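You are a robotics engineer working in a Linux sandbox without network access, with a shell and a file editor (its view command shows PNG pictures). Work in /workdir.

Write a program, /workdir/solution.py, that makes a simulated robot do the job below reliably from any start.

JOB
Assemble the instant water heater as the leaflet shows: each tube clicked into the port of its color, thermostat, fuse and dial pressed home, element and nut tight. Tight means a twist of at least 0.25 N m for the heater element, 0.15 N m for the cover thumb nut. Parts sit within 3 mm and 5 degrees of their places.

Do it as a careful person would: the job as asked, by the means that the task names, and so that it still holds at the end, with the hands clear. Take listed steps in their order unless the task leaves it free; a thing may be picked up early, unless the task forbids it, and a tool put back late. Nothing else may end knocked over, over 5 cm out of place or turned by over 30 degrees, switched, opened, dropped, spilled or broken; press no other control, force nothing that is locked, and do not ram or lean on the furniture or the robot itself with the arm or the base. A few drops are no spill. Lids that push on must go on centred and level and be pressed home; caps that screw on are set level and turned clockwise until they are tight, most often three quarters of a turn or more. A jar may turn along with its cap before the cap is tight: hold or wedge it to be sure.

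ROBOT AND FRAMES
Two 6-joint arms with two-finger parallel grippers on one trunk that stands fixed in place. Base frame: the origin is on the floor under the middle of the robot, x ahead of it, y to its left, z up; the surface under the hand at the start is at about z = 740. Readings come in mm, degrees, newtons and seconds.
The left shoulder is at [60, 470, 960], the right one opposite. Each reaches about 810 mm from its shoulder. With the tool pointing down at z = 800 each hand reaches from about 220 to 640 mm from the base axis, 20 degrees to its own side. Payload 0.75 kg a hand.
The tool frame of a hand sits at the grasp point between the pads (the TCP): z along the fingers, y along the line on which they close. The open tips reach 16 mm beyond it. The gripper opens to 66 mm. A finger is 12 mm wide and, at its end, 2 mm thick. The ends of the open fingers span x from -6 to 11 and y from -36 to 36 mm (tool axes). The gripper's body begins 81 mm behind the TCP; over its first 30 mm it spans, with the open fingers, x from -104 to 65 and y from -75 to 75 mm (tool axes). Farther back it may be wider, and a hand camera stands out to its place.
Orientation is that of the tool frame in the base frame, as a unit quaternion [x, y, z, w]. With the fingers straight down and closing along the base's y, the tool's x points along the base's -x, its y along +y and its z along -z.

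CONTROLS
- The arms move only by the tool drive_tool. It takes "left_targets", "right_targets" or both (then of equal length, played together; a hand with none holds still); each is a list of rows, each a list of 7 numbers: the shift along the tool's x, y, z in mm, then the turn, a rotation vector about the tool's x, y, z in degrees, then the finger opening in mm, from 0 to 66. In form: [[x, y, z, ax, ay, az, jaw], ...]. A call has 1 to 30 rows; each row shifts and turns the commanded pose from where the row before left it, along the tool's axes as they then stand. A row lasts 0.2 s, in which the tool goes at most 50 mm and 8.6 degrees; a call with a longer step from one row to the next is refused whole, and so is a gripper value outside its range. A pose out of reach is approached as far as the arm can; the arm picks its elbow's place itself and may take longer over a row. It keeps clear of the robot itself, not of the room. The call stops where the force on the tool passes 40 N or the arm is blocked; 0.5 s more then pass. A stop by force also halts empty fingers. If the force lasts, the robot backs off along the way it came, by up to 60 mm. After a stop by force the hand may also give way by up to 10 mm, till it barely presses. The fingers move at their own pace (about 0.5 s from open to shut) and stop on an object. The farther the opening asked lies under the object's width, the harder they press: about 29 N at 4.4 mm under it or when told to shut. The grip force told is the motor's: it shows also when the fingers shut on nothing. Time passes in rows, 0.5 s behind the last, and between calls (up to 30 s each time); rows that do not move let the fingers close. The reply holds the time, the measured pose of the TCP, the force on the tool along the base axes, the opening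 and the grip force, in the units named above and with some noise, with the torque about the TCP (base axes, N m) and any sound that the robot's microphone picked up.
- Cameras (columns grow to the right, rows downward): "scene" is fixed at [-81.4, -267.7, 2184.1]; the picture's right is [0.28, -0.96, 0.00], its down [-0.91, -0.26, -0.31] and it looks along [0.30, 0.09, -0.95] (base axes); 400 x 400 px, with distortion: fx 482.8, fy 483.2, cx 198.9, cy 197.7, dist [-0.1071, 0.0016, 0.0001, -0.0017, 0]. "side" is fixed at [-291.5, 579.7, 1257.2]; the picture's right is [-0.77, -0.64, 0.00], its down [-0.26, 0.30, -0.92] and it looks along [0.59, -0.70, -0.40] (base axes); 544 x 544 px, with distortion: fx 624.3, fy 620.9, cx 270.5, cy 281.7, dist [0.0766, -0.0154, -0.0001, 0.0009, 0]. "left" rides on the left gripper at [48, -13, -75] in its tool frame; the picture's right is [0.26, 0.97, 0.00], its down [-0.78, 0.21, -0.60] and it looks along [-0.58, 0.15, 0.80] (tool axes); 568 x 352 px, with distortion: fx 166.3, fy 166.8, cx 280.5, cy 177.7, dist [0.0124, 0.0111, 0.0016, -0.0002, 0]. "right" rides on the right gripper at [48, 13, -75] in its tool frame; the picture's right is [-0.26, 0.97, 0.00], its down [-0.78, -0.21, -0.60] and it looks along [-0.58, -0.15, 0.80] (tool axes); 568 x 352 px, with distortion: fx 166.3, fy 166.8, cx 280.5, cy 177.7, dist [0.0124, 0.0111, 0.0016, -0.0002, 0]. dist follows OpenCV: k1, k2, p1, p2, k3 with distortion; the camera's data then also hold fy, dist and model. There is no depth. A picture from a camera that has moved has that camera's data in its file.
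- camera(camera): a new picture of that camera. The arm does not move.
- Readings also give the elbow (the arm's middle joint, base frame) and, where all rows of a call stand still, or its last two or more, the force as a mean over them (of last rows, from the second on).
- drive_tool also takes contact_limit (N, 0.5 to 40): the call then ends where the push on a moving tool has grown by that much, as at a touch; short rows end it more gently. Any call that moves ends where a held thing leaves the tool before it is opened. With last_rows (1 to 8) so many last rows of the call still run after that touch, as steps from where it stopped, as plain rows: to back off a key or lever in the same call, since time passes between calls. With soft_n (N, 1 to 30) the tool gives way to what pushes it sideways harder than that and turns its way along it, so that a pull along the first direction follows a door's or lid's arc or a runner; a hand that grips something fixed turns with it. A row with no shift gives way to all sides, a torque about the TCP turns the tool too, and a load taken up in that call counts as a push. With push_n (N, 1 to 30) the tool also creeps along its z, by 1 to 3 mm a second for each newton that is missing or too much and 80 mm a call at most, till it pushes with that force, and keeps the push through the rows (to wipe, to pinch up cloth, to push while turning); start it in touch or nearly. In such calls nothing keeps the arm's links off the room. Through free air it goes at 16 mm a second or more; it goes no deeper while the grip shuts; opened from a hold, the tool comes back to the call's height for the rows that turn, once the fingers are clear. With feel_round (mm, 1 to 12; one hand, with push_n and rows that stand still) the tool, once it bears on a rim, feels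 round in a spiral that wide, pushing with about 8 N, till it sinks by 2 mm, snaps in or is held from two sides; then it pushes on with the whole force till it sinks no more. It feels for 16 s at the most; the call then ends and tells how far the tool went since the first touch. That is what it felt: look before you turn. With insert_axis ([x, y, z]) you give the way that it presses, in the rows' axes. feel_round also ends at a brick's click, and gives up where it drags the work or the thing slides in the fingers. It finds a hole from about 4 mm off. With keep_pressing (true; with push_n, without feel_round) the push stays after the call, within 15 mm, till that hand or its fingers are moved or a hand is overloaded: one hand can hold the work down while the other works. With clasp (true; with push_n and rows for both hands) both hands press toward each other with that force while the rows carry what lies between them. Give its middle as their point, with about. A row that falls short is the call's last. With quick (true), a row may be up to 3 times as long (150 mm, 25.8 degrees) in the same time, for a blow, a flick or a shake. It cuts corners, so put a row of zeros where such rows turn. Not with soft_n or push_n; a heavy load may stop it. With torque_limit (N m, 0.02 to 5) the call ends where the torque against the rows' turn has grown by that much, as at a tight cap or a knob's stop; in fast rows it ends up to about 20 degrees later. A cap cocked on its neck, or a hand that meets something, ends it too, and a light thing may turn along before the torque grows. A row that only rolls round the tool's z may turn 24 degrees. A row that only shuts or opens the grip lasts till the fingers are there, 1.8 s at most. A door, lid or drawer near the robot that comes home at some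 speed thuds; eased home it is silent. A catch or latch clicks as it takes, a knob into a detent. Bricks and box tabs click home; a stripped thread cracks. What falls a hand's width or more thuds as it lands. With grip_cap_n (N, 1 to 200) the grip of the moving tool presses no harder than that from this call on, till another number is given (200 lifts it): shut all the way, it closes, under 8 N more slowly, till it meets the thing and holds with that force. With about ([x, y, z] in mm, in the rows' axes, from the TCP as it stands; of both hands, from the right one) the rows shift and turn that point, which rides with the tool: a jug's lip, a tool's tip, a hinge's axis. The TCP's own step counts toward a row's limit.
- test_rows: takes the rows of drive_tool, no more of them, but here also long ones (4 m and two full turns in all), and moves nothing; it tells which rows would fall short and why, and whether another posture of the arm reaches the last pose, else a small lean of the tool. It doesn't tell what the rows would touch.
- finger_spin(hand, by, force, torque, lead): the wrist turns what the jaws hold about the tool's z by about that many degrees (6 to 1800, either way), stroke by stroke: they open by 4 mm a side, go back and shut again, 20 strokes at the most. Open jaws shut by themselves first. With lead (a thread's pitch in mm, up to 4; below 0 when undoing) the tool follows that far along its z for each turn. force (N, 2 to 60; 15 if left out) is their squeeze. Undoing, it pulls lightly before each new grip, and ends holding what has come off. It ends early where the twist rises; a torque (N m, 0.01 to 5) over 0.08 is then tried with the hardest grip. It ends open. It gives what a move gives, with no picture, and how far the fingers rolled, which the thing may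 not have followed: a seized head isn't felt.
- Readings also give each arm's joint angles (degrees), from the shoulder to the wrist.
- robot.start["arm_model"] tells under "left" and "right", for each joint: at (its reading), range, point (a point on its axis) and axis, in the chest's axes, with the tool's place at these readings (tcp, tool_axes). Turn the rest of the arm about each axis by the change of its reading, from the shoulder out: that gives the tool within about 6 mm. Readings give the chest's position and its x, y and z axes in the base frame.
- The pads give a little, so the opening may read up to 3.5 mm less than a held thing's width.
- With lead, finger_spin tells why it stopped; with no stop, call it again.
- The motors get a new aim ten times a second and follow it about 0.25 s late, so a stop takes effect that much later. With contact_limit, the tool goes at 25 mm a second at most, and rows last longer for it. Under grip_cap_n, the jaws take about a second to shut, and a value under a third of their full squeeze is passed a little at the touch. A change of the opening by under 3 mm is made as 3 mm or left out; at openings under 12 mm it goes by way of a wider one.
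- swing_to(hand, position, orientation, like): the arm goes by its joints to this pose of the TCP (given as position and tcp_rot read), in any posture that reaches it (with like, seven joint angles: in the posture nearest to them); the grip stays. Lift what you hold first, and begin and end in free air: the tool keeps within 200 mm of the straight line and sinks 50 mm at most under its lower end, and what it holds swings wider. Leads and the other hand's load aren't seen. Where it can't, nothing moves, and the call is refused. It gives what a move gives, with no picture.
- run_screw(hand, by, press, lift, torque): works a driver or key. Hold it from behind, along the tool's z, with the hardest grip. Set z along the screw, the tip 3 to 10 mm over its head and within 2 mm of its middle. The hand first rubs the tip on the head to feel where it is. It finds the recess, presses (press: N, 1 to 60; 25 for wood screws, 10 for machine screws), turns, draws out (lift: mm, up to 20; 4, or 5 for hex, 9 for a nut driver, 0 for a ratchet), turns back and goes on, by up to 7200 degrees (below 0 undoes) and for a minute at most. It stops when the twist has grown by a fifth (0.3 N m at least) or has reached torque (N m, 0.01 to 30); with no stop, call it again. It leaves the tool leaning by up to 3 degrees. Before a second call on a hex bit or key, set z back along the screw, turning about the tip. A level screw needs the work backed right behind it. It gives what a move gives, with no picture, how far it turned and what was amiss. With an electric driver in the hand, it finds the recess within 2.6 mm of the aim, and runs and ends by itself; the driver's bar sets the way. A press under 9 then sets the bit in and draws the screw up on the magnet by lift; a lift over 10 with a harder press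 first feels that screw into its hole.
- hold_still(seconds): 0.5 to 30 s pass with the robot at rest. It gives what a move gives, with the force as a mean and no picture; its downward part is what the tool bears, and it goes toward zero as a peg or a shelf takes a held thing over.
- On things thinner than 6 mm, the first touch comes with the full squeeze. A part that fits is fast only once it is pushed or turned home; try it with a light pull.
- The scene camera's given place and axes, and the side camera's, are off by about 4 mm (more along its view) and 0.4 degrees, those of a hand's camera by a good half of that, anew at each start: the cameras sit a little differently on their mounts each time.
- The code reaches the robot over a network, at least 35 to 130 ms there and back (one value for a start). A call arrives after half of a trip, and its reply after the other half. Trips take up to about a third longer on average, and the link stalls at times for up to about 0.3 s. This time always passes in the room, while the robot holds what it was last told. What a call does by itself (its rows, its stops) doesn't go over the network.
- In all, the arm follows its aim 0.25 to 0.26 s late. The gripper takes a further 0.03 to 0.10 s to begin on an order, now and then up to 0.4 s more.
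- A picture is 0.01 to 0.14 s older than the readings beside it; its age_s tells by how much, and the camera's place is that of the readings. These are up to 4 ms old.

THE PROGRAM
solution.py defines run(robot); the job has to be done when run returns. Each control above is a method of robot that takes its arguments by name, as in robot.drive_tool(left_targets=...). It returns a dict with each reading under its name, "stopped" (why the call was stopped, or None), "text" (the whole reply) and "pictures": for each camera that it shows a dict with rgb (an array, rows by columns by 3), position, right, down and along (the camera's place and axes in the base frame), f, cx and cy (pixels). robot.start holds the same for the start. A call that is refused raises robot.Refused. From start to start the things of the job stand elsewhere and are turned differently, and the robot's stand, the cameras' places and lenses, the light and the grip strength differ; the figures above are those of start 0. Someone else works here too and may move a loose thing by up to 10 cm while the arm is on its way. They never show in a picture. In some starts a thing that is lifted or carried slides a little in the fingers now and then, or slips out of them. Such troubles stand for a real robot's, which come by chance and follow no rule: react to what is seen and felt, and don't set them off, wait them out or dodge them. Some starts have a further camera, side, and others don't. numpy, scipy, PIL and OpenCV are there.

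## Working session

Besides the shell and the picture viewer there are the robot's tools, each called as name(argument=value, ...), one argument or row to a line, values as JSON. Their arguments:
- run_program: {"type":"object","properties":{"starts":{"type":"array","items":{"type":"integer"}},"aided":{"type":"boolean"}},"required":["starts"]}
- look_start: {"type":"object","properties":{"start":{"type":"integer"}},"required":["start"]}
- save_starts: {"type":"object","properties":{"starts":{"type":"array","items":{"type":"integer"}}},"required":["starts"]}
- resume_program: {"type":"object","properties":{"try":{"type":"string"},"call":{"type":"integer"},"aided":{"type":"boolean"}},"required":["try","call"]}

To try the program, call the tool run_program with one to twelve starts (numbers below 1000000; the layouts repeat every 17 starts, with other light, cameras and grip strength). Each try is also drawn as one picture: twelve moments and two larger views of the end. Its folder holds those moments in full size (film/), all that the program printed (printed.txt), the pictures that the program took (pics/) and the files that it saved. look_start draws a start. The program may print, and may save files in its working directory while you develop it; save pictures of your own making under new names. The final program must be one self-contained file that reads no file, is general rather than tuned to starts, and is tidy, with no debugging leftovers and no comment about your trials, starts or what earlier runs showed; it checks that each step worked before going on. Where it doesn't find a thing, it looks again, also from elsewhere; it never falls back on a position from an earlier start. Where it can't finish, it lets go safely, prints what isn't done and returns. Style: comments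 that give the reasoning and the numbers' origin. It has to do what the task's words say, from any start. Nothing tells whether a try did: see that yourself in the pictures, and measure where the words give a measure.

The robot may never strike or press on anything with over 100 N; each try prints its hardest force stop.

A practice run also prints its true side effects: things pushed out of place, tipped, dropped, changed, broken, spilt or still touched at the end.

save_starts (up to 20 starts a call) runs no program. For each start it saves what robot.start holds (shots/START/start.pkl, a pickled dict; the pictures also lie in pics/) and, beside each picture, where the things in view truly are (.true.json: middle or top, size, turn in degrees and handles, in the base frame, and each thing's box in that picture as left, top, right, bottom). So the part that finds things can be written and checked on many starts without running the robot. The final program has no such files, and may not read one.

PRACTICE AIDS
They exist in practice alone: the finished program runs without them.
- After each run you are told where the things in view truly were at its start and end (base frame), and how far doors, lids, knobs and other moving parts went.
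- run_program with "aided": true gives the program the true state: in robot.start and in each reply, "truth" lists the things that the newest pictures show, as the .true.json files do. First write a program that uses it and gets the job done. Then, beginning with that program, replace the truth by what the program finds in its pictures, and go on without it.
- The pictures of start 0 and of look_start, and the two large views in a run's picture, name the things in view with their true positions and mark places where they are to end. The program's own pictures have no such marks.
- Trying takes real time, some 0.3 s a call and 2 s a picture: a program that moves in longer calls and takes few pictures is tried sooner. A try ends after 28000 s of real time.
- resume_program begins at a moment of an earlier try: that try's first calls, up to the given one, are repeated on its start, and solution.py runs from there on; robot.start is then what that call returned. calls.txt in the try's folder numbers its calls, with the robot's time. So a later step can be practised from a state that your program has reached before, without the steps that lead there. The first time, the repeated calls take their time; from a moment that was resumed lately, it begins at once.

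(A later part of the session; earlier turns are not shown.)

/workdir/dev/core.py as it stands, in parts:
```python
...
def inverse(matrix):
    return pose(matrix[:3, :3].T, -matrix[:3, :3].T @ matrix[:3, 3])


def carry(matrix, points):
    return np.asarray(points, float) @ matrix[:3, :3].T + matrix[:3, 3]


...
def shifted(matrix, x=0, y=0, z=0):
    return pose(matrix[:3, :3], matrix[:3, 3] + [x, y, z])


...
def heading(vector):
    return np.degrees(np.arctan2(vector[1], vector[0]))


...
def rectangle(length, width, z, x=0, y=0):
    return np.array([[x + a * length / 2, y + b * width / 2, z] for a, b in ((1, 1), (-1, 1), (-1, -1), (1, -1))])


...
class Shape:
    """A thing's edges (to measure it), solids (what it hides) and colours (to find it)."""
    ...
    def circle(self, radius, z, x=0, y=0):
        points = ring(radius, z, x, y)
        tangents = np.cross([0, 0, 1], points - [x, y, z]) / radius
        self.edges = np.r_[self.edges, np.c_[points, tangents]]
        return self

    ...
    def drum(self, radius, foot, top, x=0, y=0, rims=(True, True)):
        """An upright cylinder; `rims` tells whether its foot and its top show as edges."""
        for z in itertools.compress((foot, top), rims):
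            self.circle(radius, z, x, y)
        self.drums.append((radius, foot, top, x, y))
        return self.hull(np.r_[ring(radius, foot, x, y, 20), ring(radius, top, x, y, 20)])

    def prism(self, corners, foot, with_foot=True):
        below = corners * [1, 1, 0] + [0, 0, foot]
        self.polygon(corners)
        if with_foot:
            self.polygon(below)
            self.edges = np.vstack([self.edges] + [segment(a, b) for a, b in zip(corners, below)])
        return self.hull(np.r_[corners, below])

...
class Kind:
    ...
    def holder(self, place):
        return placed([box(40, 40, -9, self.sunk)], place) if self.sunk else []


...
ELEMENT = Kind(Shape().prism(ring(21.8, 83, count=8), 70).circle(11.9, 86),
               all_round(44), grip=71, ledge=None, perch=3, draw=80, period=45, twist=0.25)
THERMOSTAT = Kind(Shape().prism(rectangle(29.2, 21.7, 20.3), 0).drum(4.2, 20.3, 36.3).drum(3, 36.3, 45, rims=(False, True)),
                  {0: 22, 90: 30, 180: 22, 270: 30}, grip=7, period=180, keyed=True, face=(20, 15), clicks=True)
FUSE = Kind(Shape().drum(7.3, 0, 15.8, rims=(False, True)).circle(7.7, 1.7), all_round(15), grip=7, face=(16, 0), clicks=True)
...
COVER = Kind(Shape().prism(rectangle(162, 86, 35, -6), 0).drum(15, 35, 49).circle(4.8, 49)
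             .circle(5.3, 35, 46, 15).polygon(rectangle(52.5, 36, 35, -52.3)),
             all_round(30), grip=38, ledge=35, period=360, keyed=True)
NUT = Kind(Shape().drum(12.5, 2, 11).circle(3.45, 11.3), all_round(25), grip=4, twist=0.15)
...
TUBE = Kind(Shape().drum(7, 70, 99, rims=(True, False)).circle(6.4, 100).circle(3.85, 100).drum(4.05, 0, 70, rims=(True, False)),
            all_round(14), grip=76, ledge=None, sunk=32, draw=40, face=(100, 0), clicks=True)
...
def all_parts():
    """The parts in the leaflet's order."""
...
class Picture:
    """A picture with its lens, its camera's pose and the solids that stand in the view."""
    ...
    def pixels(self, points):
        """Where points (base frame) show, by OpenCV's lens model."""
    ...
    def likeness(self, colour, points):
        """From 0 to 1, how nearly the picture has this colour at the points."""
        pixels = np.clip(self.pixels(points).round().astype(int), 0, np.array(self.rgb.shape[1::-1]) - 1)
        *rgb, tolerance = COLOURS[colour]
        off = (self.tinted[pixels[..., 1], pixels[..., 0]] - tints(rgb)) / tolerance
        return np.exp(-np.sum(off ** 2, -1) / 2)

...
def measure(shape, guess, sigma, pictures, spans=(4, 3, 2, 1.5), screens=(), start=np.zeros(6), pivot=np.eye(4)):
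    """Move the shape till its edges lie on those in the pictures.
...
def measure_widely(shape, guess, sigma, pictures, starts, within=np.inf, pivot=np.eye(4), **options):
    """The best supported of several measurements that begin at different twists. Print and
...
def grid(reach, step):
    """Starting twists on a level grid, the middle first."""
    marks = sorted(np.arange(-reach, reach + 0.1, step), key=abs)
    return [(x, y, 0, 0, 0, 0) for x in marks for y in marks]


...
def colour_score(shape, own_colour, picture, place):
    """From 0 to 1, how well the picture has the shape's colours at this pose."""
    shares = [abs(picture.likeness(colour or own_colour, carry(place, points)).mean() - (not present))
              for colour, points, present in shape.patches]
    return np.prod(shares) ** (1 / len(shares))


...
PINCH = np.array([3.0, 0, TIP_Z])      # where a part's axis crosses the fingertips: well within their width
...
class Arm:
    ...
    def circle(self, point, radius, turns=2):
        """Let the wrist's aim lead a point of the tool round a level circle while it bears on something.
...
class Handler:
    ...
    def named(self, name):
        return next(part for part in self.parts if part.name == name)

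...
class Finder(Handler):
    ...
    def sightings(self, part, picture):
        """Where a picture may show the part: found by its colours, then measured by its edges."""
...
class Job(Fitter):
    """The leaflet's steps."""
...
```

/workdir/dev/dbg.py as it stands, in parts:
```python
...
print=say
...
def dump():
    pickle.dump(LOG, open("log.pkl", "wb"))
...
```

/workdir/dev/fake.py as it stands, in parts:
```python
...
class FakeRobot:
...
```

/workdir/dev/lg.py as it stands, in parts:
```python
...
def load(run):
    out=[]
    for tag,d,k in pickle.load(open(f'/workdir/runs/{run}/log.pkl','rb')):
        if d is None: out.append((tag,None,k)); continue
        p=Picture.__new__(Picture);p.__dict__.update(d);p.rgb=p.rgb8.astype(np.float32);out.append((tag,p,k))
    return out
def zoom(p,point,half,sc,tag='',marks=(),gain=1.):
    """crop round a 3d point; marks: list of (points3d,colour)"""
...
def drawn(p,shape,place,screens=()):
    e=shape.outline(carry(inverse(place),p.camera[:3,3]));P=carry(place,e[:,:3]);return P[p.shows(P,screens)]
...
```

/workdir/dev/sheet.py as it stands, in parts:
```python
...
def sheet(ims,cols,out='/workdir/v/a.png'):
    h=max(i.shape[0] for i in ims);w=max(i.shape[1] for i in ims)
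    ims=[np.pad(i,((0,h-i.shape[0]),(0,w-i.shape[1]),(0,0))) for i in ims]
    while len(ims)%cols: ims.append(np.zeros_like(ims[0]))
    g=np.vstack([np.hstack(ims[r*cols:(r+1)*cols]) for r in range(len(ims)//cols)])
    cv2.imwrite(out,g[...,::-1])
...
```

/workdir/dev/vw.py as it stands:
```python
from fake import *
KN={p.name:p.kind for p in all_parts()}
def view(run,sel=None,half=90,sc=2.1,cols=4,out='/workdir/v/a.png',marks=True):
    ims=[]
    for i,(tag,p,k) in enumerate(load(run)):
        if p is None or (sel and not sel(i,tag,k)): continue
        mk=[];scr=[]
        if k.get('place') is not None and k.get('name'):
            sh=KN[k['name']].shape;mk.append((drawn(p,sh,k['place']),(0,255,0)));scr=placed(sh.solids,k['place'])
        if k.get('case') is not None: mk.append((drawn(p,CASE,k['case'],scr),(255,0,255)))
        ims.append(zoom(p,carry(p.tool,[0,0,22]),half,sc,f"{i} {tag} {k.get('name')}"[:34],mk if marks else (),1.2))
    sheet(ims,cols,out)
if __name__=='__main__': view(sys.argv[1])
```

```bash
cd /workdir/dev; cat fake.py; cat > t8.py <<'E'
from vw import *
import glob,os
rows=[]
for d in sorted(glob.glob('/workdir/runs/026_*'))+sorted(glob.glob('/workdir/runs/025_*')):
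    run=os.path.basename(d);L=load(run)
    for i,(tag,p,k) in enumerate(L):
        if tag in('standing','lost','held','heldlost','seated','unseated'):
            dd=dict(p.__dict__);dd.pop('rgb');rows.append((run,i,tag,dd,k))
print(len(rows),collections.Counter(r[2] for r in rows))
for tag in ('standing','held','seated'):
    pickle.dump([r for r in rows if r[2] in {'standing':('standing','lost'),'held':('held','heldlost'),'seated':('seated','unseated')}[tag]],open(f'/workdir/v/{tag}.pkl','wb'))
E
python3 t8.py; ls -la /workdir/v/*.pkl
```

```text
from lg import *
class FakeRobot:
    def __init__(s,n): s.start=pickle.load(open(f'/workdir/shots/{n}/start.pkl','rb'))
def fullJ(A,q):
    T=A.forward(q);J=[]
    for e in np.eye(6):
        T2=A.forward(q+.01*e);J.append(np.r_[(T2[:3,3]-T[:3,3])/1000,Rotation.from_matrix(T2[:3,:3]@T[:3,:3].T).as_rotvec()]/np.radians(.01))
    return np.array(J).T
2021 Counter({'held': 827, 'standing': 787, 'seated': 255, 'lost': 65, 'heldlost': 44, 'unseated': 43})
-rw-r--r-- 1 agent agent 524599627 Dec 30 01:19 /workdir/v/held.pkl
-rw-r--r-- 1 agent agent 179495020 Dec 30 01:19 /workdir/v/seated.pkl
-rw-r--r-- 1 agent agent 513047621 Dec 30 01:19 /workdir/v/standing.pkl
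```

```bash
cd /workdir/dev; cat > t9.py <<'E'
from vw import *
import core,multiprocessing as mp
R=pickle.load(open('/workdir/v/standing.pkl','rb'))
PC={p.name:p.colour for p in all_parts()}
def pic(d):
    p=Picture.__new__(Picture);p.__dict__.update(d);p.rgb=p.rgb8.astype(np.float32);return p
def one(j):
    run,i,tag,d,k=R[j];p=pic(d);kind=KN[k['name']];pl=k['place']
    scr=kind.holder(pl) if pl[2,3]<800 else []
    out=[]
    rng=np.random.default_rng(j)
    a=rng.uniform(0,6.3);far=shifted(pl,45*np.cos(a),45*np.sin(a))
    for g in (pl,far):
        for sg in ((8,8,3 if kind in(COVER,ELEMENT,TUBE) else 0,0,0,8),(8,8,5,4,4,8)):
            m=measure_widely(kind.shape,g,sg,[p],grid(4,4),within=12,screens=scr)
            out+=[m.support,colour_score(kind.shape,PC[k['name']],p,m.place),np.linalg.norm((m.place-g)[:3,3])]
    return out
if __name__=='__main__':
    with mp.Pool(2) as P: O=np.array(P.map(one,range(len(R)),8))
    pickle.dump((O,[(r[0],r[1],r[2],r[4]['name']) for r in R]),open('/workdir/v/t9.pkl','wb'))
E
time python3 t9.py; cat > t9b.py <<'E'
from vw import *
O,M=pickle.load(open('/workdir/v/t9.pkl','rb'))
nm=np.array([m[3].split(' ')[-1] if 'tube' in m[3] else m[3][:6] for m in M]);tg=np.array([m[2] for m in M])
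for n in sorted(set(nm)):
    s=(nm==n)&(tg=='standing');o=O[s]
    q=lambda x,a:np.percentile(x,a).round(2)
    print(n,s.sum(),'sup',q(o[:,0],[0,5,50]),'wide',q(o[:,3],[0,5,50]),'col',q(o[:,1],[0,5,50]),'| false sup',q(o[:,9],[95,100]),'sup*col',q(o[:,9]*o[:,10],[95,100]), 'true',q(o[:,0]*o[:,1],[0,5]))
last=None
for m,o in zip(M,O):
    if m[2]=='lost' and (m[0],m[3])!=last: print(m,o[:6]);last=(m[0],m[3])
E
python3 t9b.py
```

```text
collet 102 sup [0.63 0.67 0.86] wide [0.63 0.67 0.87] col [0.04 0.13 0.42] | false sup [0.2  0.35] sup*col [0.02 0.08] true [0.03 0.11]
cover 224 sup [0.55 0.65 0.84] wide [0.59 0.68 0.86] col [0.09 0.14 0.47] | false sup [0.37 0.6 ] sup*col [0.07 0.21] true [0.09 0.13]
dial 16 sup [0.84 0.86 0.9 ] wide [0.9  0.9  0.93] col [0.02 0.02 0.06] | false sup [0.14 0.2 ] sup*col [0. 0.] true [0.02 0.02]
elemen 91 sup [0.67 0.73 0.89] wide [0.69 0.77 0.89] col [0.13 0.22 0.51] | false sup [0.33 0.37] sup*col [0.06 0.09] true [0.12 0.2 ]
fuse 86 sup [0.54 0.59 0.82] wide [0.56 0.61 0.86] col [0.08 0.13 0.5 ] | false sup [0.44 0.68] sup*col [0.03 0.05] true [0.05 0.08]
gasket 81 sup [0.51 0.63 0.85] wide [0.65 0.76 0.88] col [0.41 0.57 0.76] | false sup [0.3  0.52] sup*col [0.02 0.03] true [0.26 0.41]
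thermo 74 sup [0.55 0.64 0.85] wide [0.66 0.78 0.88] col [0.26 0.31 0.71] | false sup [0.33 0.46] sup*col [0.12 0.15] true [0.14 0.25]
thumb  65 sup [0.42 0.5  0.72] wide [0.48 0.51 0.81] col [0.11 0.26 0.59] | false sup [0.36 0.94] sup*col [0.19 0.48] true [0.08 0.18]
tube 48 sup [0.71 0.75 0.89] wide [0.76 0.77 0.91] col [0.4  0.45 0.67] | false sup [0.37 0.41] sup*col [0.05 0.12] true [0.29 0.36]
('026_start1', 244, 'lost', 'cover') [0.08 0.09 5.96 0.12 0.09 4.32]
('026_start11', 349, 'lost', 'thermostat') [0.49 0.28 1.14 0.76 0.28 2.6 ]
('026_start12', 113, 'lost', 'gasket') [0.51 0.74 1.26 0.78 0.77 5.98]
('026_start2', 776, 'lost', 'thumb nut') [0.54 0.3  0.75 0.83 0.3  3.43]
('026_start3', 37, 'lost', 'gasket') [0.16 0.35 2.98 0.15 0.29 3.78]
('026_start5', 108, 'lost', 'gasket') [0.63 0.84 3.72 0.7  0.84 5.19]
('026_start5', 344, 'lost', 'thermostat') [0.5  0.44 0.51 0.74 0.44 2.26]
('026_start7', 460, 'lost', 'fuse') [0.   0.04 0.   0.   0.04 0.  ]
('026_start8', 858, 'lost', 'thumb nut') [0.32 0.3  2.69 0.56 0.24 3.8 ]
('025_start1', 592, 'lost', 'fuse') [0.51 0.09 3.15 0.68 0.1  9.44]
('025_start10', 39, 'lost', 'cover') [0.3  0.41 4.42 0.29 0.41 3.78]
('025_start10', 590, 'lost', 'fuse') [0.46 0.08 4.92 0.52 0.08 2.15]
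('025_start13', 255, 'lost', 'cover') [0.2  0.08 8.83 0.17 0.08 9.04]
('025_start13', 702, 'lost', 'thumb nut') [0.49 0.58 1.46 0.51 0.52 4.88]
('025_start14', 922, 'lost', 'thumb nut') [0.38 0.69 5.1  0.43 0.67 6.21]
('025_start15', 260, 'lost', 'gasket') [0.51 0.44 1.01 0.82 0.44 2.62]
('025_start15', 902, 'lost', 'thumb nut') [0.35 0.6  1.7  0.49 0.6  5.78]
('025_start16', 686, 'lost', 'thumb nut') [0.11 0.53 1.83 0.18 0.61 4.85]
('025_start2', 156, 'lost', 'element') [0.88 0.44 1.83 0.88 0.47 1.86]
('025_start6', 451, 'lost', 'fuse') [0.2  0.03 6.11 0.18 0.03 5.68]
('025_start6', 734, 'lost', 'thumb nut') [0.19 0.52 0.69 0.19 0.43 4.42]
('025_start9', 145, 'lost', 'element') [0.86 0.36 2.48 0.87 0.36 2.64]
('025_start9', 736, 'lost', 'thumb nut') [0.45 0.56 4.46 0.43 0.55 4.75]
real	2m7.855s
user	4m4.919s
sys	0m4.217s
```

```bash
cd /workdir/dev; cat > t10.py <<'E'
from vw import *
import core,multiprocessing as mp
R=pickle.load(open('/workdir/v/standing.pkl','rb'))
def pic(d):
    p=Picture.__new__(Picture);p.__dict__.update(d);p.rgb=p.rgb8.astype(np.float32);return p
def one(j):
    run,i,tag,d,k=R[j];p=pic(d);kind=KN[k['name']];pl=k['place']
    scr=kind.holder(pl) if pl[2,3]<800 else []
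    h=carry(p.tool,PINCH)[2]-pl[2,3]-kind.grip
    m=measure_widely(kind.shape,pl,(8,8,8,0,0,8),[p],grid(4,4),within=12,screens=scr)
    return [h,m.support,(m.place-pl)[2,3],pl[2,3],np.hypot(*(m.place-pl)[:2,3])]
if __name__=='__main__':
    with mp.Pool(2) as P: O=np.array(P.map(one,range(len(R)),8))
    M=[(r[0],r[1],r[2],r[4]['name']) for r in R]
    nm=np.array([m[3].split(' ')[-1] if 'tube' in m[3] else m[3][:6] for m in M])
    for n in sorted(set(nm)):
      for lab,w in (('tray',O[:,3]<800),('high',O[:,3]>800)):
        s=(nm==n)&(O[:,0]<9)&(O[:,1]>0.55)&w;o=O[s]
        if s.sum(): print(n,lab,s.sum(),'dz %.1f +- %.1f'%(np.median(o[:,2]),o[:,2].std()),'z %.1f+-%.1f'%(o[:,3].mean(),o[:,3].std()),'z+dz +-%.1f'%(o[:,2]+o[:,3]).std(),'sup',np.percentile(o[:,1],[5,50]).round(2))
E
time python3 t10.py
```

```text
collet tray 48 dz 0.0 +- 0.6 z 744.2+-1.0 z+dz +-0.9 sup [0.78 0.86]
collet high 3 dz 0.3 +- 0.0 z 869.7+-0.3 z+dz +-0.2 sup [0.64 0.65]
cover tray 24 dz -0.0 +- 0.0 z 744.5+-1.5 z+dz +-1.5 sup [0.76 0.81]
cover high 21 dz 0.0 +- 0.0 z 834.5+-1.3 z+dz +-1.3 sup [0.73 0.85]
dial tray 8 dz -0.3 +- 0.4 z 744.0+-0.9 z+dz +-0.8 sup [0.86 0.89]
elemen tray 25 dz 0.3 +- 0.8 z 747.5+-0.7 z+dz +-0.8 sup [0.82 0.9 ]
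elemen high 22 dz -0.0 +- 0.2 z 822.6+-1.3 z+dz +-1.2 sup [0.71 0.9 ]
fuse tray 19 dz -0.4 +- 1.1 z 744.4+-1.4 z+dz +-1.5 sup [0.72 0.9 ]
fuse high 23 dz -1.2 +- 3.1 z 870.0+-3.5 z+dz +-4.0 sup [0.57 0.74]
gasket tray 22 dz 0.0 +- 0.7 z 744.3+-1.0 z+dz +-1.0 sup [0.86 0.95]
gasket high 19 dz 0.2 +- 1.1 z 871.7+-4.2 z+dz +-5.0 sup [0.72 0.9 ]
thermo tray 20 dz -0.9 +- 0.7 z 744.6+-1.0 z+dz +-1.0 sup [0.75 0.87]
thermo high 18 dz -1.1 +- 0.4 z 869.2+-1.8 z+dz +-1.6 sup [0.78 0.88]
thumb  tray 22 dz -2.7 +- 0.8 z 744.0+-0.6 z+dz +-1.0 sup [0.57 0.75]
thumb  high 10 dz -0.7 +- 0.6 z 928.1+-16.3 z+dz +-16.2 sup [0.65 0.79]
tube tray 24 dz 0.0 +- 0.2 z 743.9+-1.1 z+dz +-1.2 sup [0.81 0.89]
real	0m30.297s
user	0m56.926s
sys	0m0.542s
```

```bash
cd /workdir/dev; cat > t11.py <<'E'
from vw import *
R=pickle.load(open('/workdir/v/standing.pkl','rb'))
def pic(d):
    p=Picture.__new__(Picture);p.__dict__.update(d);p.rgb=p.rgb8.astype(np.float32);return p
ims=[];seen=set()
N=[]
for run,i,tag,d,k in R:
    if k['name']=='thumb nut':
        p=pic(d);pl=k['place'];h=carry(p.tool,PINCH)[2]-pl[2,3]-NUT.grip
        N.append((run,i,tag,d,k))
        key=(run,pl[2,3]>800)
        if h<9 and key not in seen and run.startswith('026') and len(ims)<12:
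            seen.add(key);ims.append(zoom(p,carry(pl,[0,0,8]),36,5,f"{run[9:]} {pl[2,3]:.0f}",[(drawn(p,NUT.shape,pl)[::2],(0,255,0))],2.2))
sheet(ims,4,'/workdir/v/a.png');pickle.dump(N,open('/workdir/v/nut.pkl','wb'))
E
python3 t11.py
```

```text
(no output)
```

View /workdir/v/a.png

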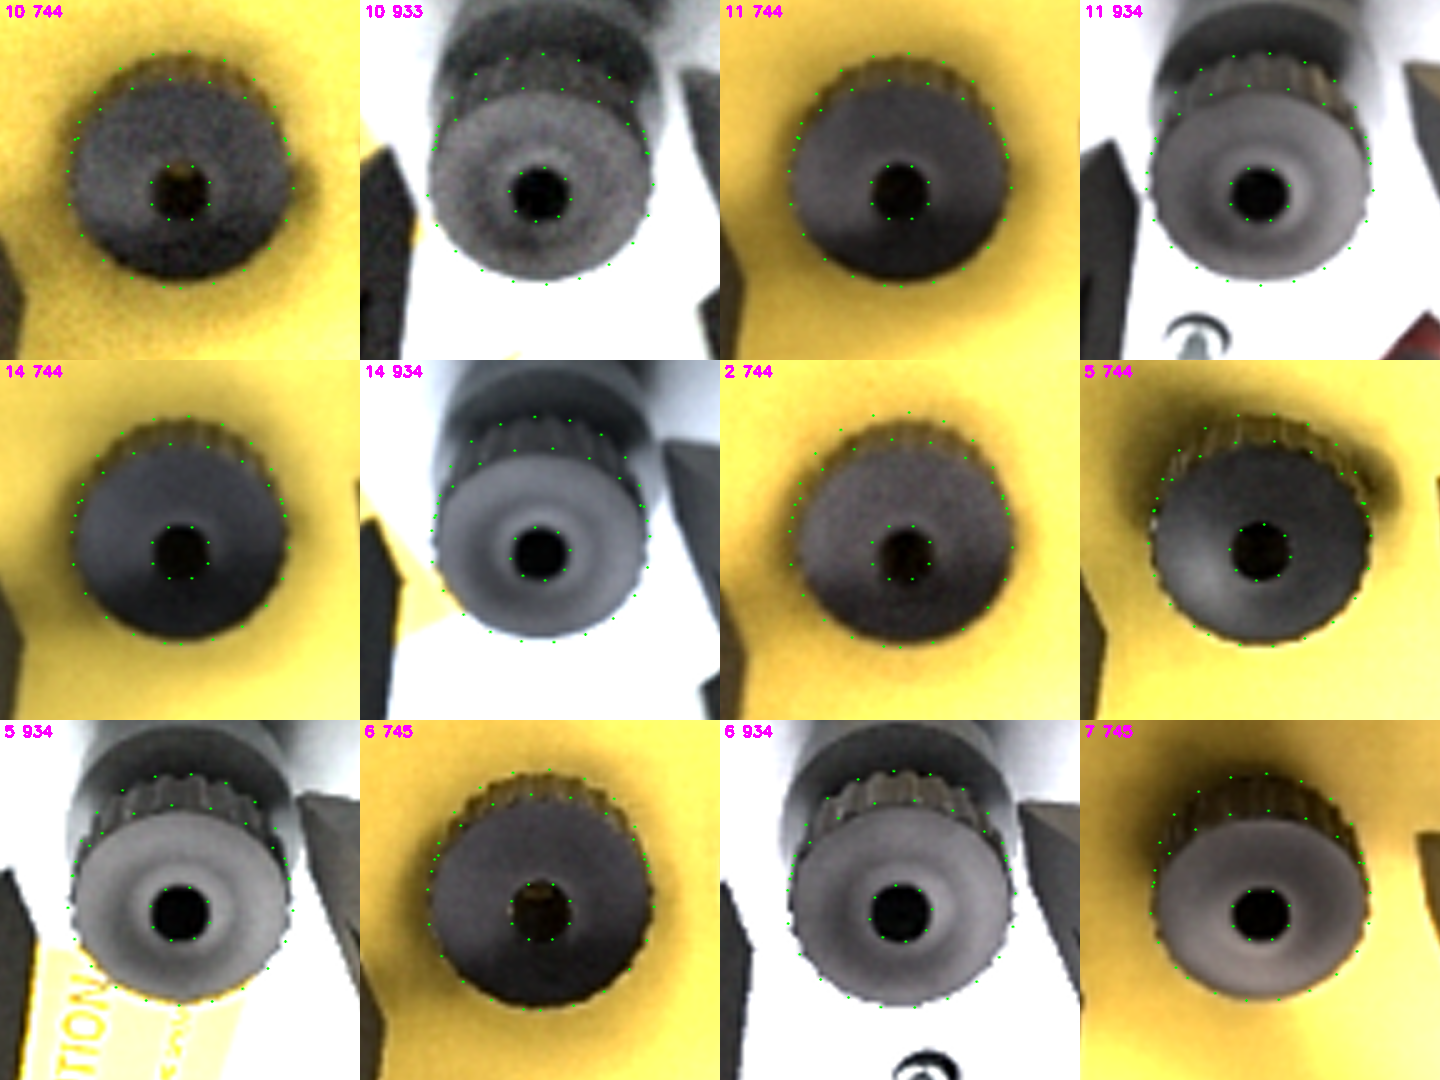

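```bash
cd /workdir/dev; cat > t12.py <<'E'
from vw import *
import multiprocessing as mp
R=pickle.load(open('/workdir/v/standing.pkl','rb'))
def pic(d):
    p=Picture.__new__(Picture);p.__dict__.update(d);p.rgb=p.rgb8.astype(np.float32);return p
def data(name,kind,cap=2):
    out=[];cnt=collections.Counter()
    for run,i,tag,d,k in R:
        if k['name']==name:
            pl=k['place'];h=carry(d['tool'],PINCH)[2]-pl[2,3]-kind.grip
            key=(run,pl[2,3]>800)
            if h<9 and cnt[key]<cap and (pl[2,3]<800 or pl[2,3]>900) and (run.startswith('026') or tag=='standing'): cnt[key]+=1;out.append((pic(d),pl))
    return out
def nut(v):
    s=Shape().drum(v[0],v[1],v[2],rims=(False,True)).circle(v[3],v[4]).circle(v[5],v[1]);return s
def th(v):
    return Shape().prism(rectangle(v[0],v[1],v[2]),0).drum(v[3],v[2],v[4]).drum(v[5],v[4],v[6],rims=(False,True))
def fu(v):
    return Shape().drum(v[0],0,v[1],rims=(False,True)).circle(v[2],v[3])
def score(mk,v,D):
    sh=mk(v);return np.mean([measure(sh,pl,(8,8,0,0,0,8),[p],spans=(3,2,1.5,1.5)).support for p,pl in D])
def fit(a):
    name,kind,mk,v=a;D=data(name,kind);v=np.array(v,float);b=score(mk,v,D);b0=b
    for st in (0.5,0.25,0.12):
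        for rep in range(2):
            for j in range(len(v)):
                for s in (st,-st):
                    while True:
                        w=v.copy();w[j]+=s;c=score(mk,w,D)
                        if c>b+1e-4: v,b=w,c
                        else: break
    sh=mk(v);dz=[(measure(sh,pl,(8,8,8,0,0,8),[p]).place-pl)[2,3] for p,pl in D]
    sup=[measure(sh,pl,(8,8,0,0,0,8),[p]).support for p,pl in D]
    print(name,len(D),round(b0,3),round(b,3),v,'dz',np.median(dz).round(2),np.std(dz).round(2),np.sort(sup)[:6].round(2))
with mp.Pool(2) as P: P.map(fit,[('thumb nut',NUT,nut,(12.3,2,11,3.45,11.3,12.3)),('thermostat',THERMOSTAT,th,(29.2,21.7,20.3,4.2,36.3,3,45)),('fuse',FUSE,fu,(7.3,15.8,7.7,1.7))],1)
E
time python3 t12.py
```

```text
thumb nut 22 0.746 0.769 [12.42  2.98 10.88  3.45 11.8  12.3 ] dz 0.28 0.87 [0.49 0.56 0.65 0.68 0.69 0.72]
fuse 19 0.878 0.878 [ 7.3 15.8  7.7  1.7] dz -0.42 1.1 [0.66 0.76 0.82 0.82 0.82 0.84]
real	0m17.974s
user	0m33.774s
sys	0m0.463s
```

```bash
cd /workdir/dev; python3 - <<'E'
from vw import *
L=load('026_start12')
for i,(tag,p,k) in enumerate(L):
    if i>140 and tag=='find': print(i,k['t'],len(k['sought']),{n:(v[0][:3,3].round(),round(v[1],2)) for n,v in k['found'].items() if n in('cover','gasket')}) if i<330 and i%3==0 else 0
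ov=[(i,p) for i,(tag,p,k) in enumerate(L) if tag=='over' and i>144 and p.spot[0]<250]
print([(i,p.spot) for i,p in ov[:8]])
sheet([cv2.resize(p.rgb8,None,fx=0.85,fy=0.85) for i,p in ov[:6]],3,'/workdir/v/a.png')
E
```

```text
141 289 1 {'gasket': (array([107.,  -8., 872.]), np.float64(0.74))}
168 348 13 {}
198 410 13 {}
237 471 1 {}
240 475 1 {}
252 497 1 {}
264 515 1 {}
267 518 1 {}
270 521 1 {}
297 565 1 {}
300 568 1 {}
315 593 1 {}
327 614 1 {}
[(190, array([ 170., -150.])), (193, array([170.,   0.])), (197, array([170., 150.])), (201, array([156.14,  31.96])), (204, array([66.6 , 41.02])), (207, array([170.,   0.])), (210, array([150.54,  37.25])), (213, array([60.89, 45.25]))]
```

View /workdir/v/a.png

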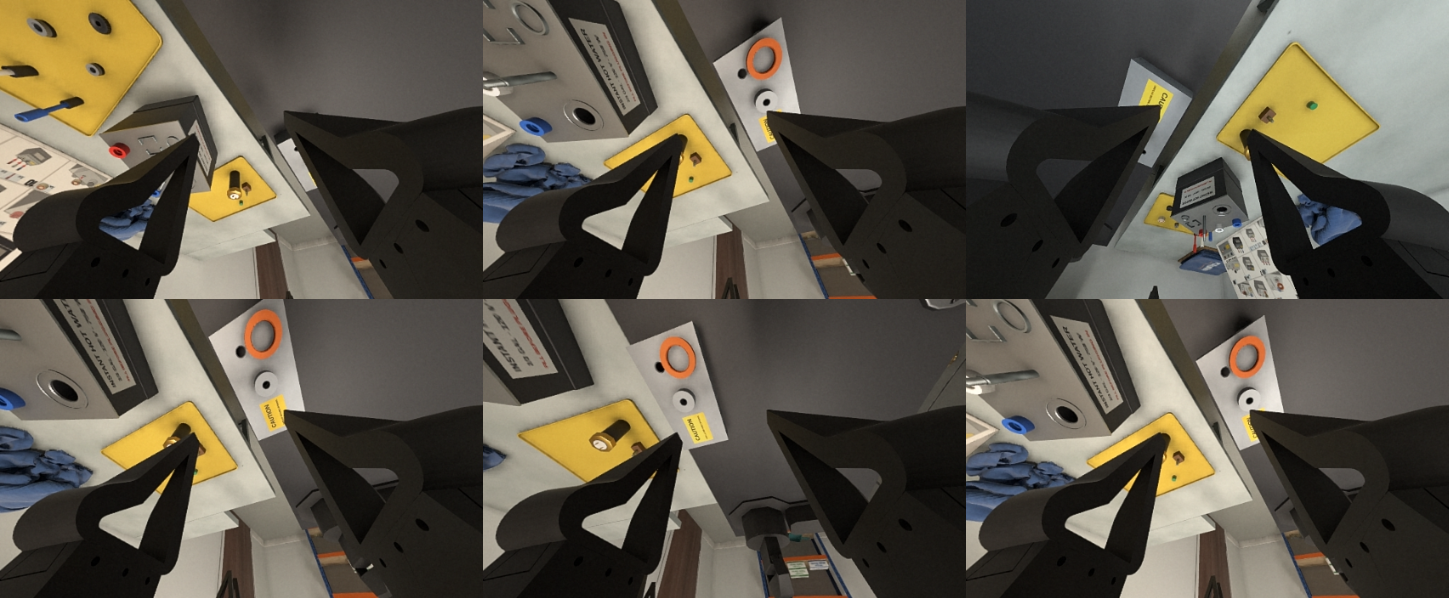

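```bash
cd /workdir/dev; python3 - <<'E'
from vw import *
for run in('026_start12','026_start3'):
  L=load(run)
  H=Job(FakeRobot(12))
  cov=H.named('cover')
  true=[k['place'] for tag,p,k in L if tag=='standing' and k['name']=='cover'][-1]
  print(true[:3,3],heading(true[:3,0]))
  n=0
  for i,(tag,p,k) in enumerate(L):
    if tag=='over' and i>144 and p.spot[0]<250 and n<7:
        n+=1
        H.case=k['case']
        m=measure_widely(COVER.shape,true,(8,8,6,3,3,6),[p],grid(5,5),spans=(6,4,3,2,1.5))
        sh=[round(abs(p.likeness(c,carry(m.place,pts)).mean()-(not pr)),2) for c,pts,pr in COVER.shape.patches]
        rgb=cv2.GaussianBlur(p.rgb,(0,0),0.6);high,low=rgb.max(2),rgb.min(2)
        ref=np.median(rgb[(high-low<0.2*high)&(high>np.percentile(high,60))],0)
        u=p.pixels(carry(m.place,COVER.shape.patches[-1][1])).round().astype(int).clip(0,351)
        print(i,p.spot.round(),round(m.support,2),np.array(sh),ref,np.median(rgb[u[:,1],u[:,0]],0)/ref,[(round(s.score,2),s.place[:2,3].round()) for s in H.sightings(cov,p) if s.score>0.1])
E
```

```text
[121.83  40.09 836.75] -89.84892424083542
190 [ 170. -150.] 0.83 [0.47 0.   0.   1.   0.27] [178.65 171.7  155.49] [0.98 0.99 1.04] [(np.float64(0.19), array([336., -32.])), (np.float64(0.12), array([308., -53.])), (np.float64(0.14), array([177., -55.]))]
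193 [170.   0.] 0.91 [0.44 0.16 0.18 1.   0.31] [150.35 144.   131.14] [1.23 1.23 1.29] [(np.float64(0.14), array([196., 129.])), (np.float64(0.14), array([180.,  44.]))]
197 [170. 150.] 0.99 [0.2  0.   0.39 1.   0.6 ] [165.68 172.52 166.51] [0.8  0.79 0.83] [(np.float64(0.16), array([312.,  12.])), (np.float64(0.13), array([161., 101.]))]
201 [156.  32.] 0.95 [0.51 0.37 0.5  1.   0.37] [157.73 151.94 139.  ] [1.16 1.16 1.21] [(np.float64(0.13), array([313., -18.])), (np.float64(0.14), array([178.,  82.]))]
204 [67. 41.] 0.83 [0.53 0.15 0.28 1.   0.3 ] [138.8  132.71 120.31] [1.22 1.22 1.26] [(np.float64(0.35), array([120.,  39.]))]
207 [170.   0.] 0.87 [0.43 0.16 0.18 1.   0.32] [161.21 154.55 140.93] [1.22 1.23 1.29] [(np.float64(0.12), array([196., 126.])), (np.float64(0.14), array([180.,  53.])), (np.float64(0.11), array([311., -34.]))]
210 [151.  37.] 0.96 [0.28 0.37 0.66 1.   0.36] [136.33 131.13 120.08] [1.18 1.18 1.23] [(np.float64(0.46), array([120.,  39.]))]
[120.43  39.51 837.74] -89.60373813372202
181 [ 170. -150.] 0.94 [0.98 0.05 0.19 1.   0.29] [173.08 171.23 174.33] [1.03 1.04 1.1 ] [(np.float64(0.15), array([196., -25.])), (np.float64(0.16), array([192.,  -7.])), (np.float64(0.11), array([210.,  46.]))]
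184 [170.   0.] 0.89 [0.34 0.17 0.26 1.   0.33] [159.31 156.37 160.57] [1.14 1.14 1.18] [(np.float64(0.15), array([194.,  73.])), (np.float64(0.14), array([206., 130.])), (np.float64(0.13), array([191.,  53.]))]
188 [170. 150.] 1.0 [0.47 0.   0.35 1.   0.6 ] [159.86 167.7  168.67] [0.79 0.79 0.83] [(np.float64(0.14), array([75., 84.]))]
193 [155.  34.] 0.97 [0.22 0.45 0.7  1.   0.35] [148.8  146.72 150.79] [1.08 1.1  1.13] [(np.float64(0.12), array([188.,  91.])), (np.float64(0.11), array([211., 173.]))]
196 [65. 43.] 0.88 [0.45 0.23 0.43 1.   0.44] [140.02 136.44 140.4 ] [1.12 1.14 1.18] [(np.float64(0.41), array([120.,  43.]))]
199 [170.   0.] 0.89 [0.26 0.17 0.25 1.   0.28] [145.69 143.07 146.87] [1.13 1.13 1.17] [(np.float64(0.12), array([191.,  57.])), (np.float64(0.15), array([194.,  72.])), (np.float64(0.11), array([205., 142.]))]
202 [ 170. -150.] 0.92 [0.97 0.23 0.25 1.   0.29] [158.32 156.69 159.39] [1.03 1.04 1.09] [(np.float64(0.13), array([192., -20.])), (np.float64(0.13), array([195., -26.])), (np.float64(0.1), array([205.,  59.])), (np.float64(0.15), array([192.,  -0.])), (np.float64(0.11), array([209.,  46.]))]
```

```bash
cd /workdir/dev; cat lq.py; python3 - <<'E'
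from vw import *
for run in('026_start14','026_start8'):
  L=load(run)
  for i,(tag,p,k) in enumerate(L):
    if tag=='trial' and k['name']=='fuse': print(run,i,round(k['t']),k['a'],k['b'],k['ok'],k['F'],k['lean'])
L=load('026_start14')
idx=[i for i,(tag,p,k) in enumerate(L) if tag in('held','heldlost','standing','lost') and k['name']=='fuse']
print([(i,L[i][0][:5]) for i in idx])
E
```

```text
from fake import *
import sys
L=load(sys.argv[1]);t0,t1=float(sys.argv[2]),float(sys.argv[3]);t=0
for i,(tag,p,k) in enumerate(L):
    if tag in('stroke','trial','find','done'): continue
    if p is None: t=k['t']
    if not t0<=t<=t1: continue
    if p is not None: print(i,'PIC',tag,k.get('name'));continue
    print(i,'%.0f'%t,k['side'][0],tag[:6].ljust(6),k['q'].round(1),'a-q',(k['aim']-k['q']).round(1),carry(k['tool'],PINCH).round(1),'%.0f'%k['open'],'Fz%.0f'%k['F'][2],k['text'][:40])
026_start14 476 832 [-0.67  0.92  7.82] [ 0.03 -0.08  1.11] True 1.1 0
026_start14 495 860 [-1.11 -0.05  7.76] [0.58 0.88 1.15] True -0.6 0
026_start14 511 884 [-1.32  2.62  7.19] [ 0.07  0.85 -0.01] True 3.9 0
026_start14 527 908 [ 0.84 -0.74  4.66] [0.17 0.73 0.73] True 2.5 0
026_start14 542 930 [-1.57 -0.9   5.65] [-0.26  0.53  0.91] True 3.4 0
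026_start14 559 956 [-0.08 -0.36  7.2 ] [0.57 0.28 1.46] True 3.8 0
026_start14 574 979 [-0.89  0.4   7.45] [-0.05  0.41  1.96] True 3.3 0
026_start14 638 1087 [ 0.14 -1.11  7.41] [ 0.59 -4.32  3.69] False 17.7 0
026_start14 650 1104 [-1.99  1.03  7.83] [-0.89 -0.03  5.18] False 7.0 0
026_start14 662 1122 [-0.68  2.1   7.05] [-2.32  3.52  4.59] False 8.7 0
026_start14 675 1140 [-1.22 -0.09  7.17] [-1.38 -0.44  3.95] False 6.3 0
026_start14 684 1152 [-2.22 -0.57  6.91] [-2.69  0.62  3.85] False 7.6 0
026_start14 697 1170 [0.37 1.52 7.74] [-0.65  0.81  3.55] False 6.2 0
026_start14 710 1189 [-0.39 -0.57  7.7 ] [-0.42 -0.76  2.84] False 4.9 0
026_start14 760 1274 [-1.    0.77  7.05] [ 0.63 -0.7   1.4 ] True 0.2 0
026_start8 448 786 [-0.61  0.78  7.14] [0.72 0.94 1.66] True 1.5 0
026_start8 466 812 [0.12 0.41 5.19] [-0.1   2.12  0.77] True 0.4 0
026_start8 485 840 [-0.8   2.12  7.15] [-1.06  1.45  1.73] True 4.2 0
026_start8 505 871 [2.06 0.17 5.54] [1.22 0.2  0.92] True 4.4 0
026_start8 525 901 [-0.12 -0.97  5.82] [-0.91  0.16  1.11] True 2.1 0
026_start8 544 929 [0.16 3.03 6.15] [-0.63  2.41  0.62] True 1.3 0
026_start8 557 949 [0.32 0.63 7.28] [-0.36  2.16  0.84] True 0.0 0
026_start8 618 1051 [-0.72  3.03  7.96] [0.48 1.29 1.55] True 2.8 0
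[(406, 'stand'), (412, 'stand'), (420, 'held'), (423, 'held'), (428, 'held'), (444, 'stand'), (452, 'stand'), (462, 'held'), (464, 'held'), (468, 'held'), (484, 'held'), (489, 'held'), (503, 'held'), (506, 'heldl'), (519, 'held'), (523, 'held'), (535, 'heldl'), (538, 'held'), (550, 'held'), (553, 'held'), (567, 'heldl'), (570, 'heldl'), (584, 'held'), (586, 'held'), (589, 'held'), (605, 'stand'), (612, 'stand'), (620, 'held'), (622, 'held'), (626, 'held'), (641, 'held'), (643, 'held'), (653, 'held'), (657, 'heldl'), (665, 'heldl'), (669, 'heldl'), (678, 'heldl'), (680, 'heldl'), (687, 'heldl'), (690, 'heldl'), (700, 'heldl'), (703, 'held'), (715, 'heldl'), (717, 'heldl'), (720, 'heldl'), (732, 'stand'), (740, 'stand'), (749, 'held'), (751, 'held'), (754, 'held')]
```

```bash
cd /workdir/dev; python3 - <<'E'
from vw import *
view('026_start14',lambda i,tag,k:i in(444,452,462,468,484,489,506,570,584,605,612,620,626,643,657,690,732,740,754),half=48,sc=3,cols=5)
E
```

```text
(no output)
```

View /workdir/v/a.png

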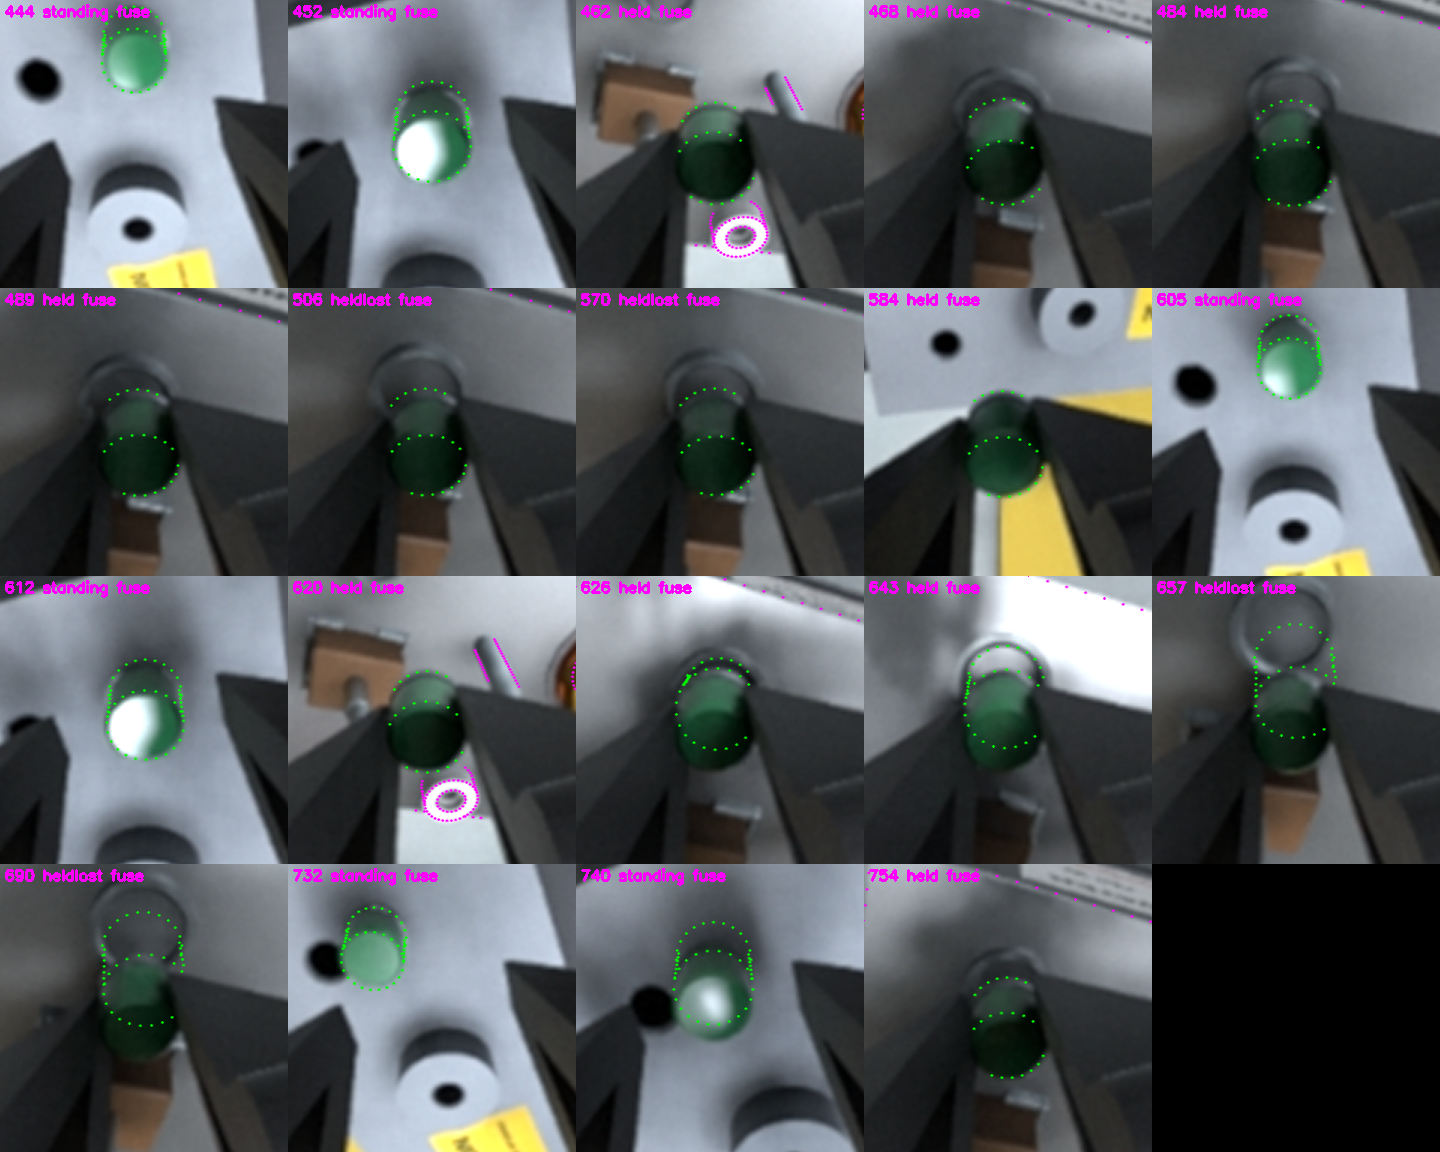

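```bash
cd /workdir/dev; cat > t13.py <<'E'
from vw import *
import glob,os
for d in sorted(glob.glob(f'/workdir/runs/{sys.argv[1]}_*')):
    run=os.path.basename(d);L=pickle.load(open(d+'/log.pkl','rb'))
    name=None;case=None;out=[];cur=None
    for i,(tag,p,k) in enumerate(L):
        if p is not None:
            if k.get('case') is not None: case=k['case']
            if tag in('held','heldlost'): hold=inverse(p['tool'])@k['place'];name=k['name']
            cur=None
        elif tag=='trial' and k['name']==sys.argv[2] and k['ok']:
            g=carry(inverse(hold),PINCH);cur=[f"  grip {g.round(1)} tilt {np.degrees(np.arccos(-hold[2,2])):.0f} b {k['b'].round(1)}"];out.append(cur)
        elif cur is not None and tag=='ease':
            cur.append('%.1f/%d%s'%(carry(k['tool'],PINCH)[2]-case[2,3],k['F'][2],'S' if 'snap' in k['text'] else ''))
    for c in out[:4]+out[4:][-1:]: print(run[9:],*c)
E
python3 t13.py 026 fuse; python3 - <<'E'
import pickle
for s in (14,5,7):
    L=pickle.load(open(f'/workdir/runs/026_start{s}/log.pkl','rb'))
    print(s,[(round(k['t']),tag,k['text'][7:]) if tag!='done' else k['name'][:4] for tag,p,k in L if p is None and ('heard' in k.get('text','') or tag=='done')])
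E
```

```text
10   grip [-1.   1.8  6.4] tilt 5 b [-0.1 -0.7  1.5] 7.3/14 7.2/19 6.6/24 4.7/25S 4.8/1
11   grip [-0.6  0.2  8. ] tilt 6 b [ 1.1 -0.5  0.8] 2.0/15S 2.0/0
14   grip [-0.1  0.1  5.8] tilt 7 b [ 0.  -0.1  1.1] 6.2/11 5.3/15 5.0/19 3.9/25 3.9/30 5.1/-1
14   grip [-0.4 -0.7  5.8] tilt 10 b [0.6 0.9 1.1] 4.7/11 4.3/15 4.2/22 4.1/26 4.1/28 5.5/0
14   grip [-0.5 -0.6  5.8] tilt 11 b [ 0.1  0.9 -0. ] 4.2/10 4.1/19 4.0/20 3.9/22 3.8/26 5.2/0
14   grip [-0.1 -0.5  5.8] tilt 11 b [0.2 0.7 0.7] 4.8/12 4.7/17 4.6/21 4.5/24 4.4/28 6.2/0
14   grip [-0.4  3.7  7.5] tilt 1 b [ 0.6 -0.7  1.4] 7.7/14 7.6/17 5.2/21S 5.4/0
2   grip [-1.6  1.2  8. ] tilt 0 b [0.  0.7 2. ] 8.6/14S 8.9/-3
5   grip [ 0.3 -0.3  7.1] tilt 1 b [-0.1  0.2  1. ] 7.2/11 6.6/19S 6.9/0
6   grip [ 0.6 -0.6  6.8] tilt 2 b [ 0.7 -0.7  1.1] 8.2/8 8.1/16 6.8/25S 6.8/-2
7   grip [ 0.1 -0.1  6.4] tilt 1 b [0.2 1.6 0.6] 6.7/9 5.6/14S 5.7/4
8   grip [ 1.2 -0.8  6.7] tilt 8 b [0.7 0.9 1.7] 7.3/15 7.3/15 7.2/21 7.1/24 6.8/28 7.6/0
8   grip [ 0.9 -0.9  6.8] tilt 10 b [-0.1  2.1  0.8] 7.1/9 7.1/17 7.1/19 6.7/22 6.1/25 7.1/1
8   grip [ 0.6 -0.7  6.7] tilt 13 b [-1.1  1.5  1.7] 9.0/12 8.9/18 8.6/21 8.5/25 8.4/30 8.3/-2
8   grip [ 0.6 -1.1  6.6] tilt 17 b [1.2 0.2 0.9] 8.0/16 8.0/19 8.0/21 8.0/26 8.1/28 8.1/0
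8   grip [ 1.3 -0.5  7.5] tilt 0 b [0.5 1.3 1.6] 8.6/12 7.7/21 6.7/25S 6.7/-2
9   grip [-1.1  0.5  6.3] tilt 3 b [0.4 0.3 0.2] 5.5/11 4.6/14S 5.0/-5
14 ['gask', 'elem', (697, 'ease', 'snap'), 'ther', (1082, 'circle', 'pop'), (1083, 'dip', 'snap'), (1279, 'ease', 'snap'), 'fuse', 'coll', 'coll', 'coll', 'cove', 'thum', (2109, 'ease', 'snap'), 'dial', (2171, 'ease', 'snap'), 'blue', (2241, 'ease', 'snap'), 'whit', (2361, 'ease', 'snap'), 'red ']
5 ['gask', 'elem', (812, 'ease', 'snap'), 'ther', (957, 'ease', 'snap'), 'fuse', 'coll', 'coll', 'coll', 'cove', 'thum', (1784, 'circle', 'pop'), (1789, 'ease', 'snap, snap'), 'dial', (1838, 'ease', 'snap'), 'blue', (1900, 'ease', 'snap'), 'whit', (1964, 'ease', 'snap'), 'red ']
7 ['gask', 'elem', (808, 'ease', 'snap'), 'ther', (971, 'ease', 'snap'), 'fuse', 'coll', 'coll', 'coll', 'cove', 'thum', (2239, 'circle', 'pop'), (2241, 'ease', 'snap'), 'dial', (2317, 'ease', 'snap'), 'red ', (2378, 'ease', 'snap'), 'whit', (2448, 'ease', 'snap'), 'blue']
```

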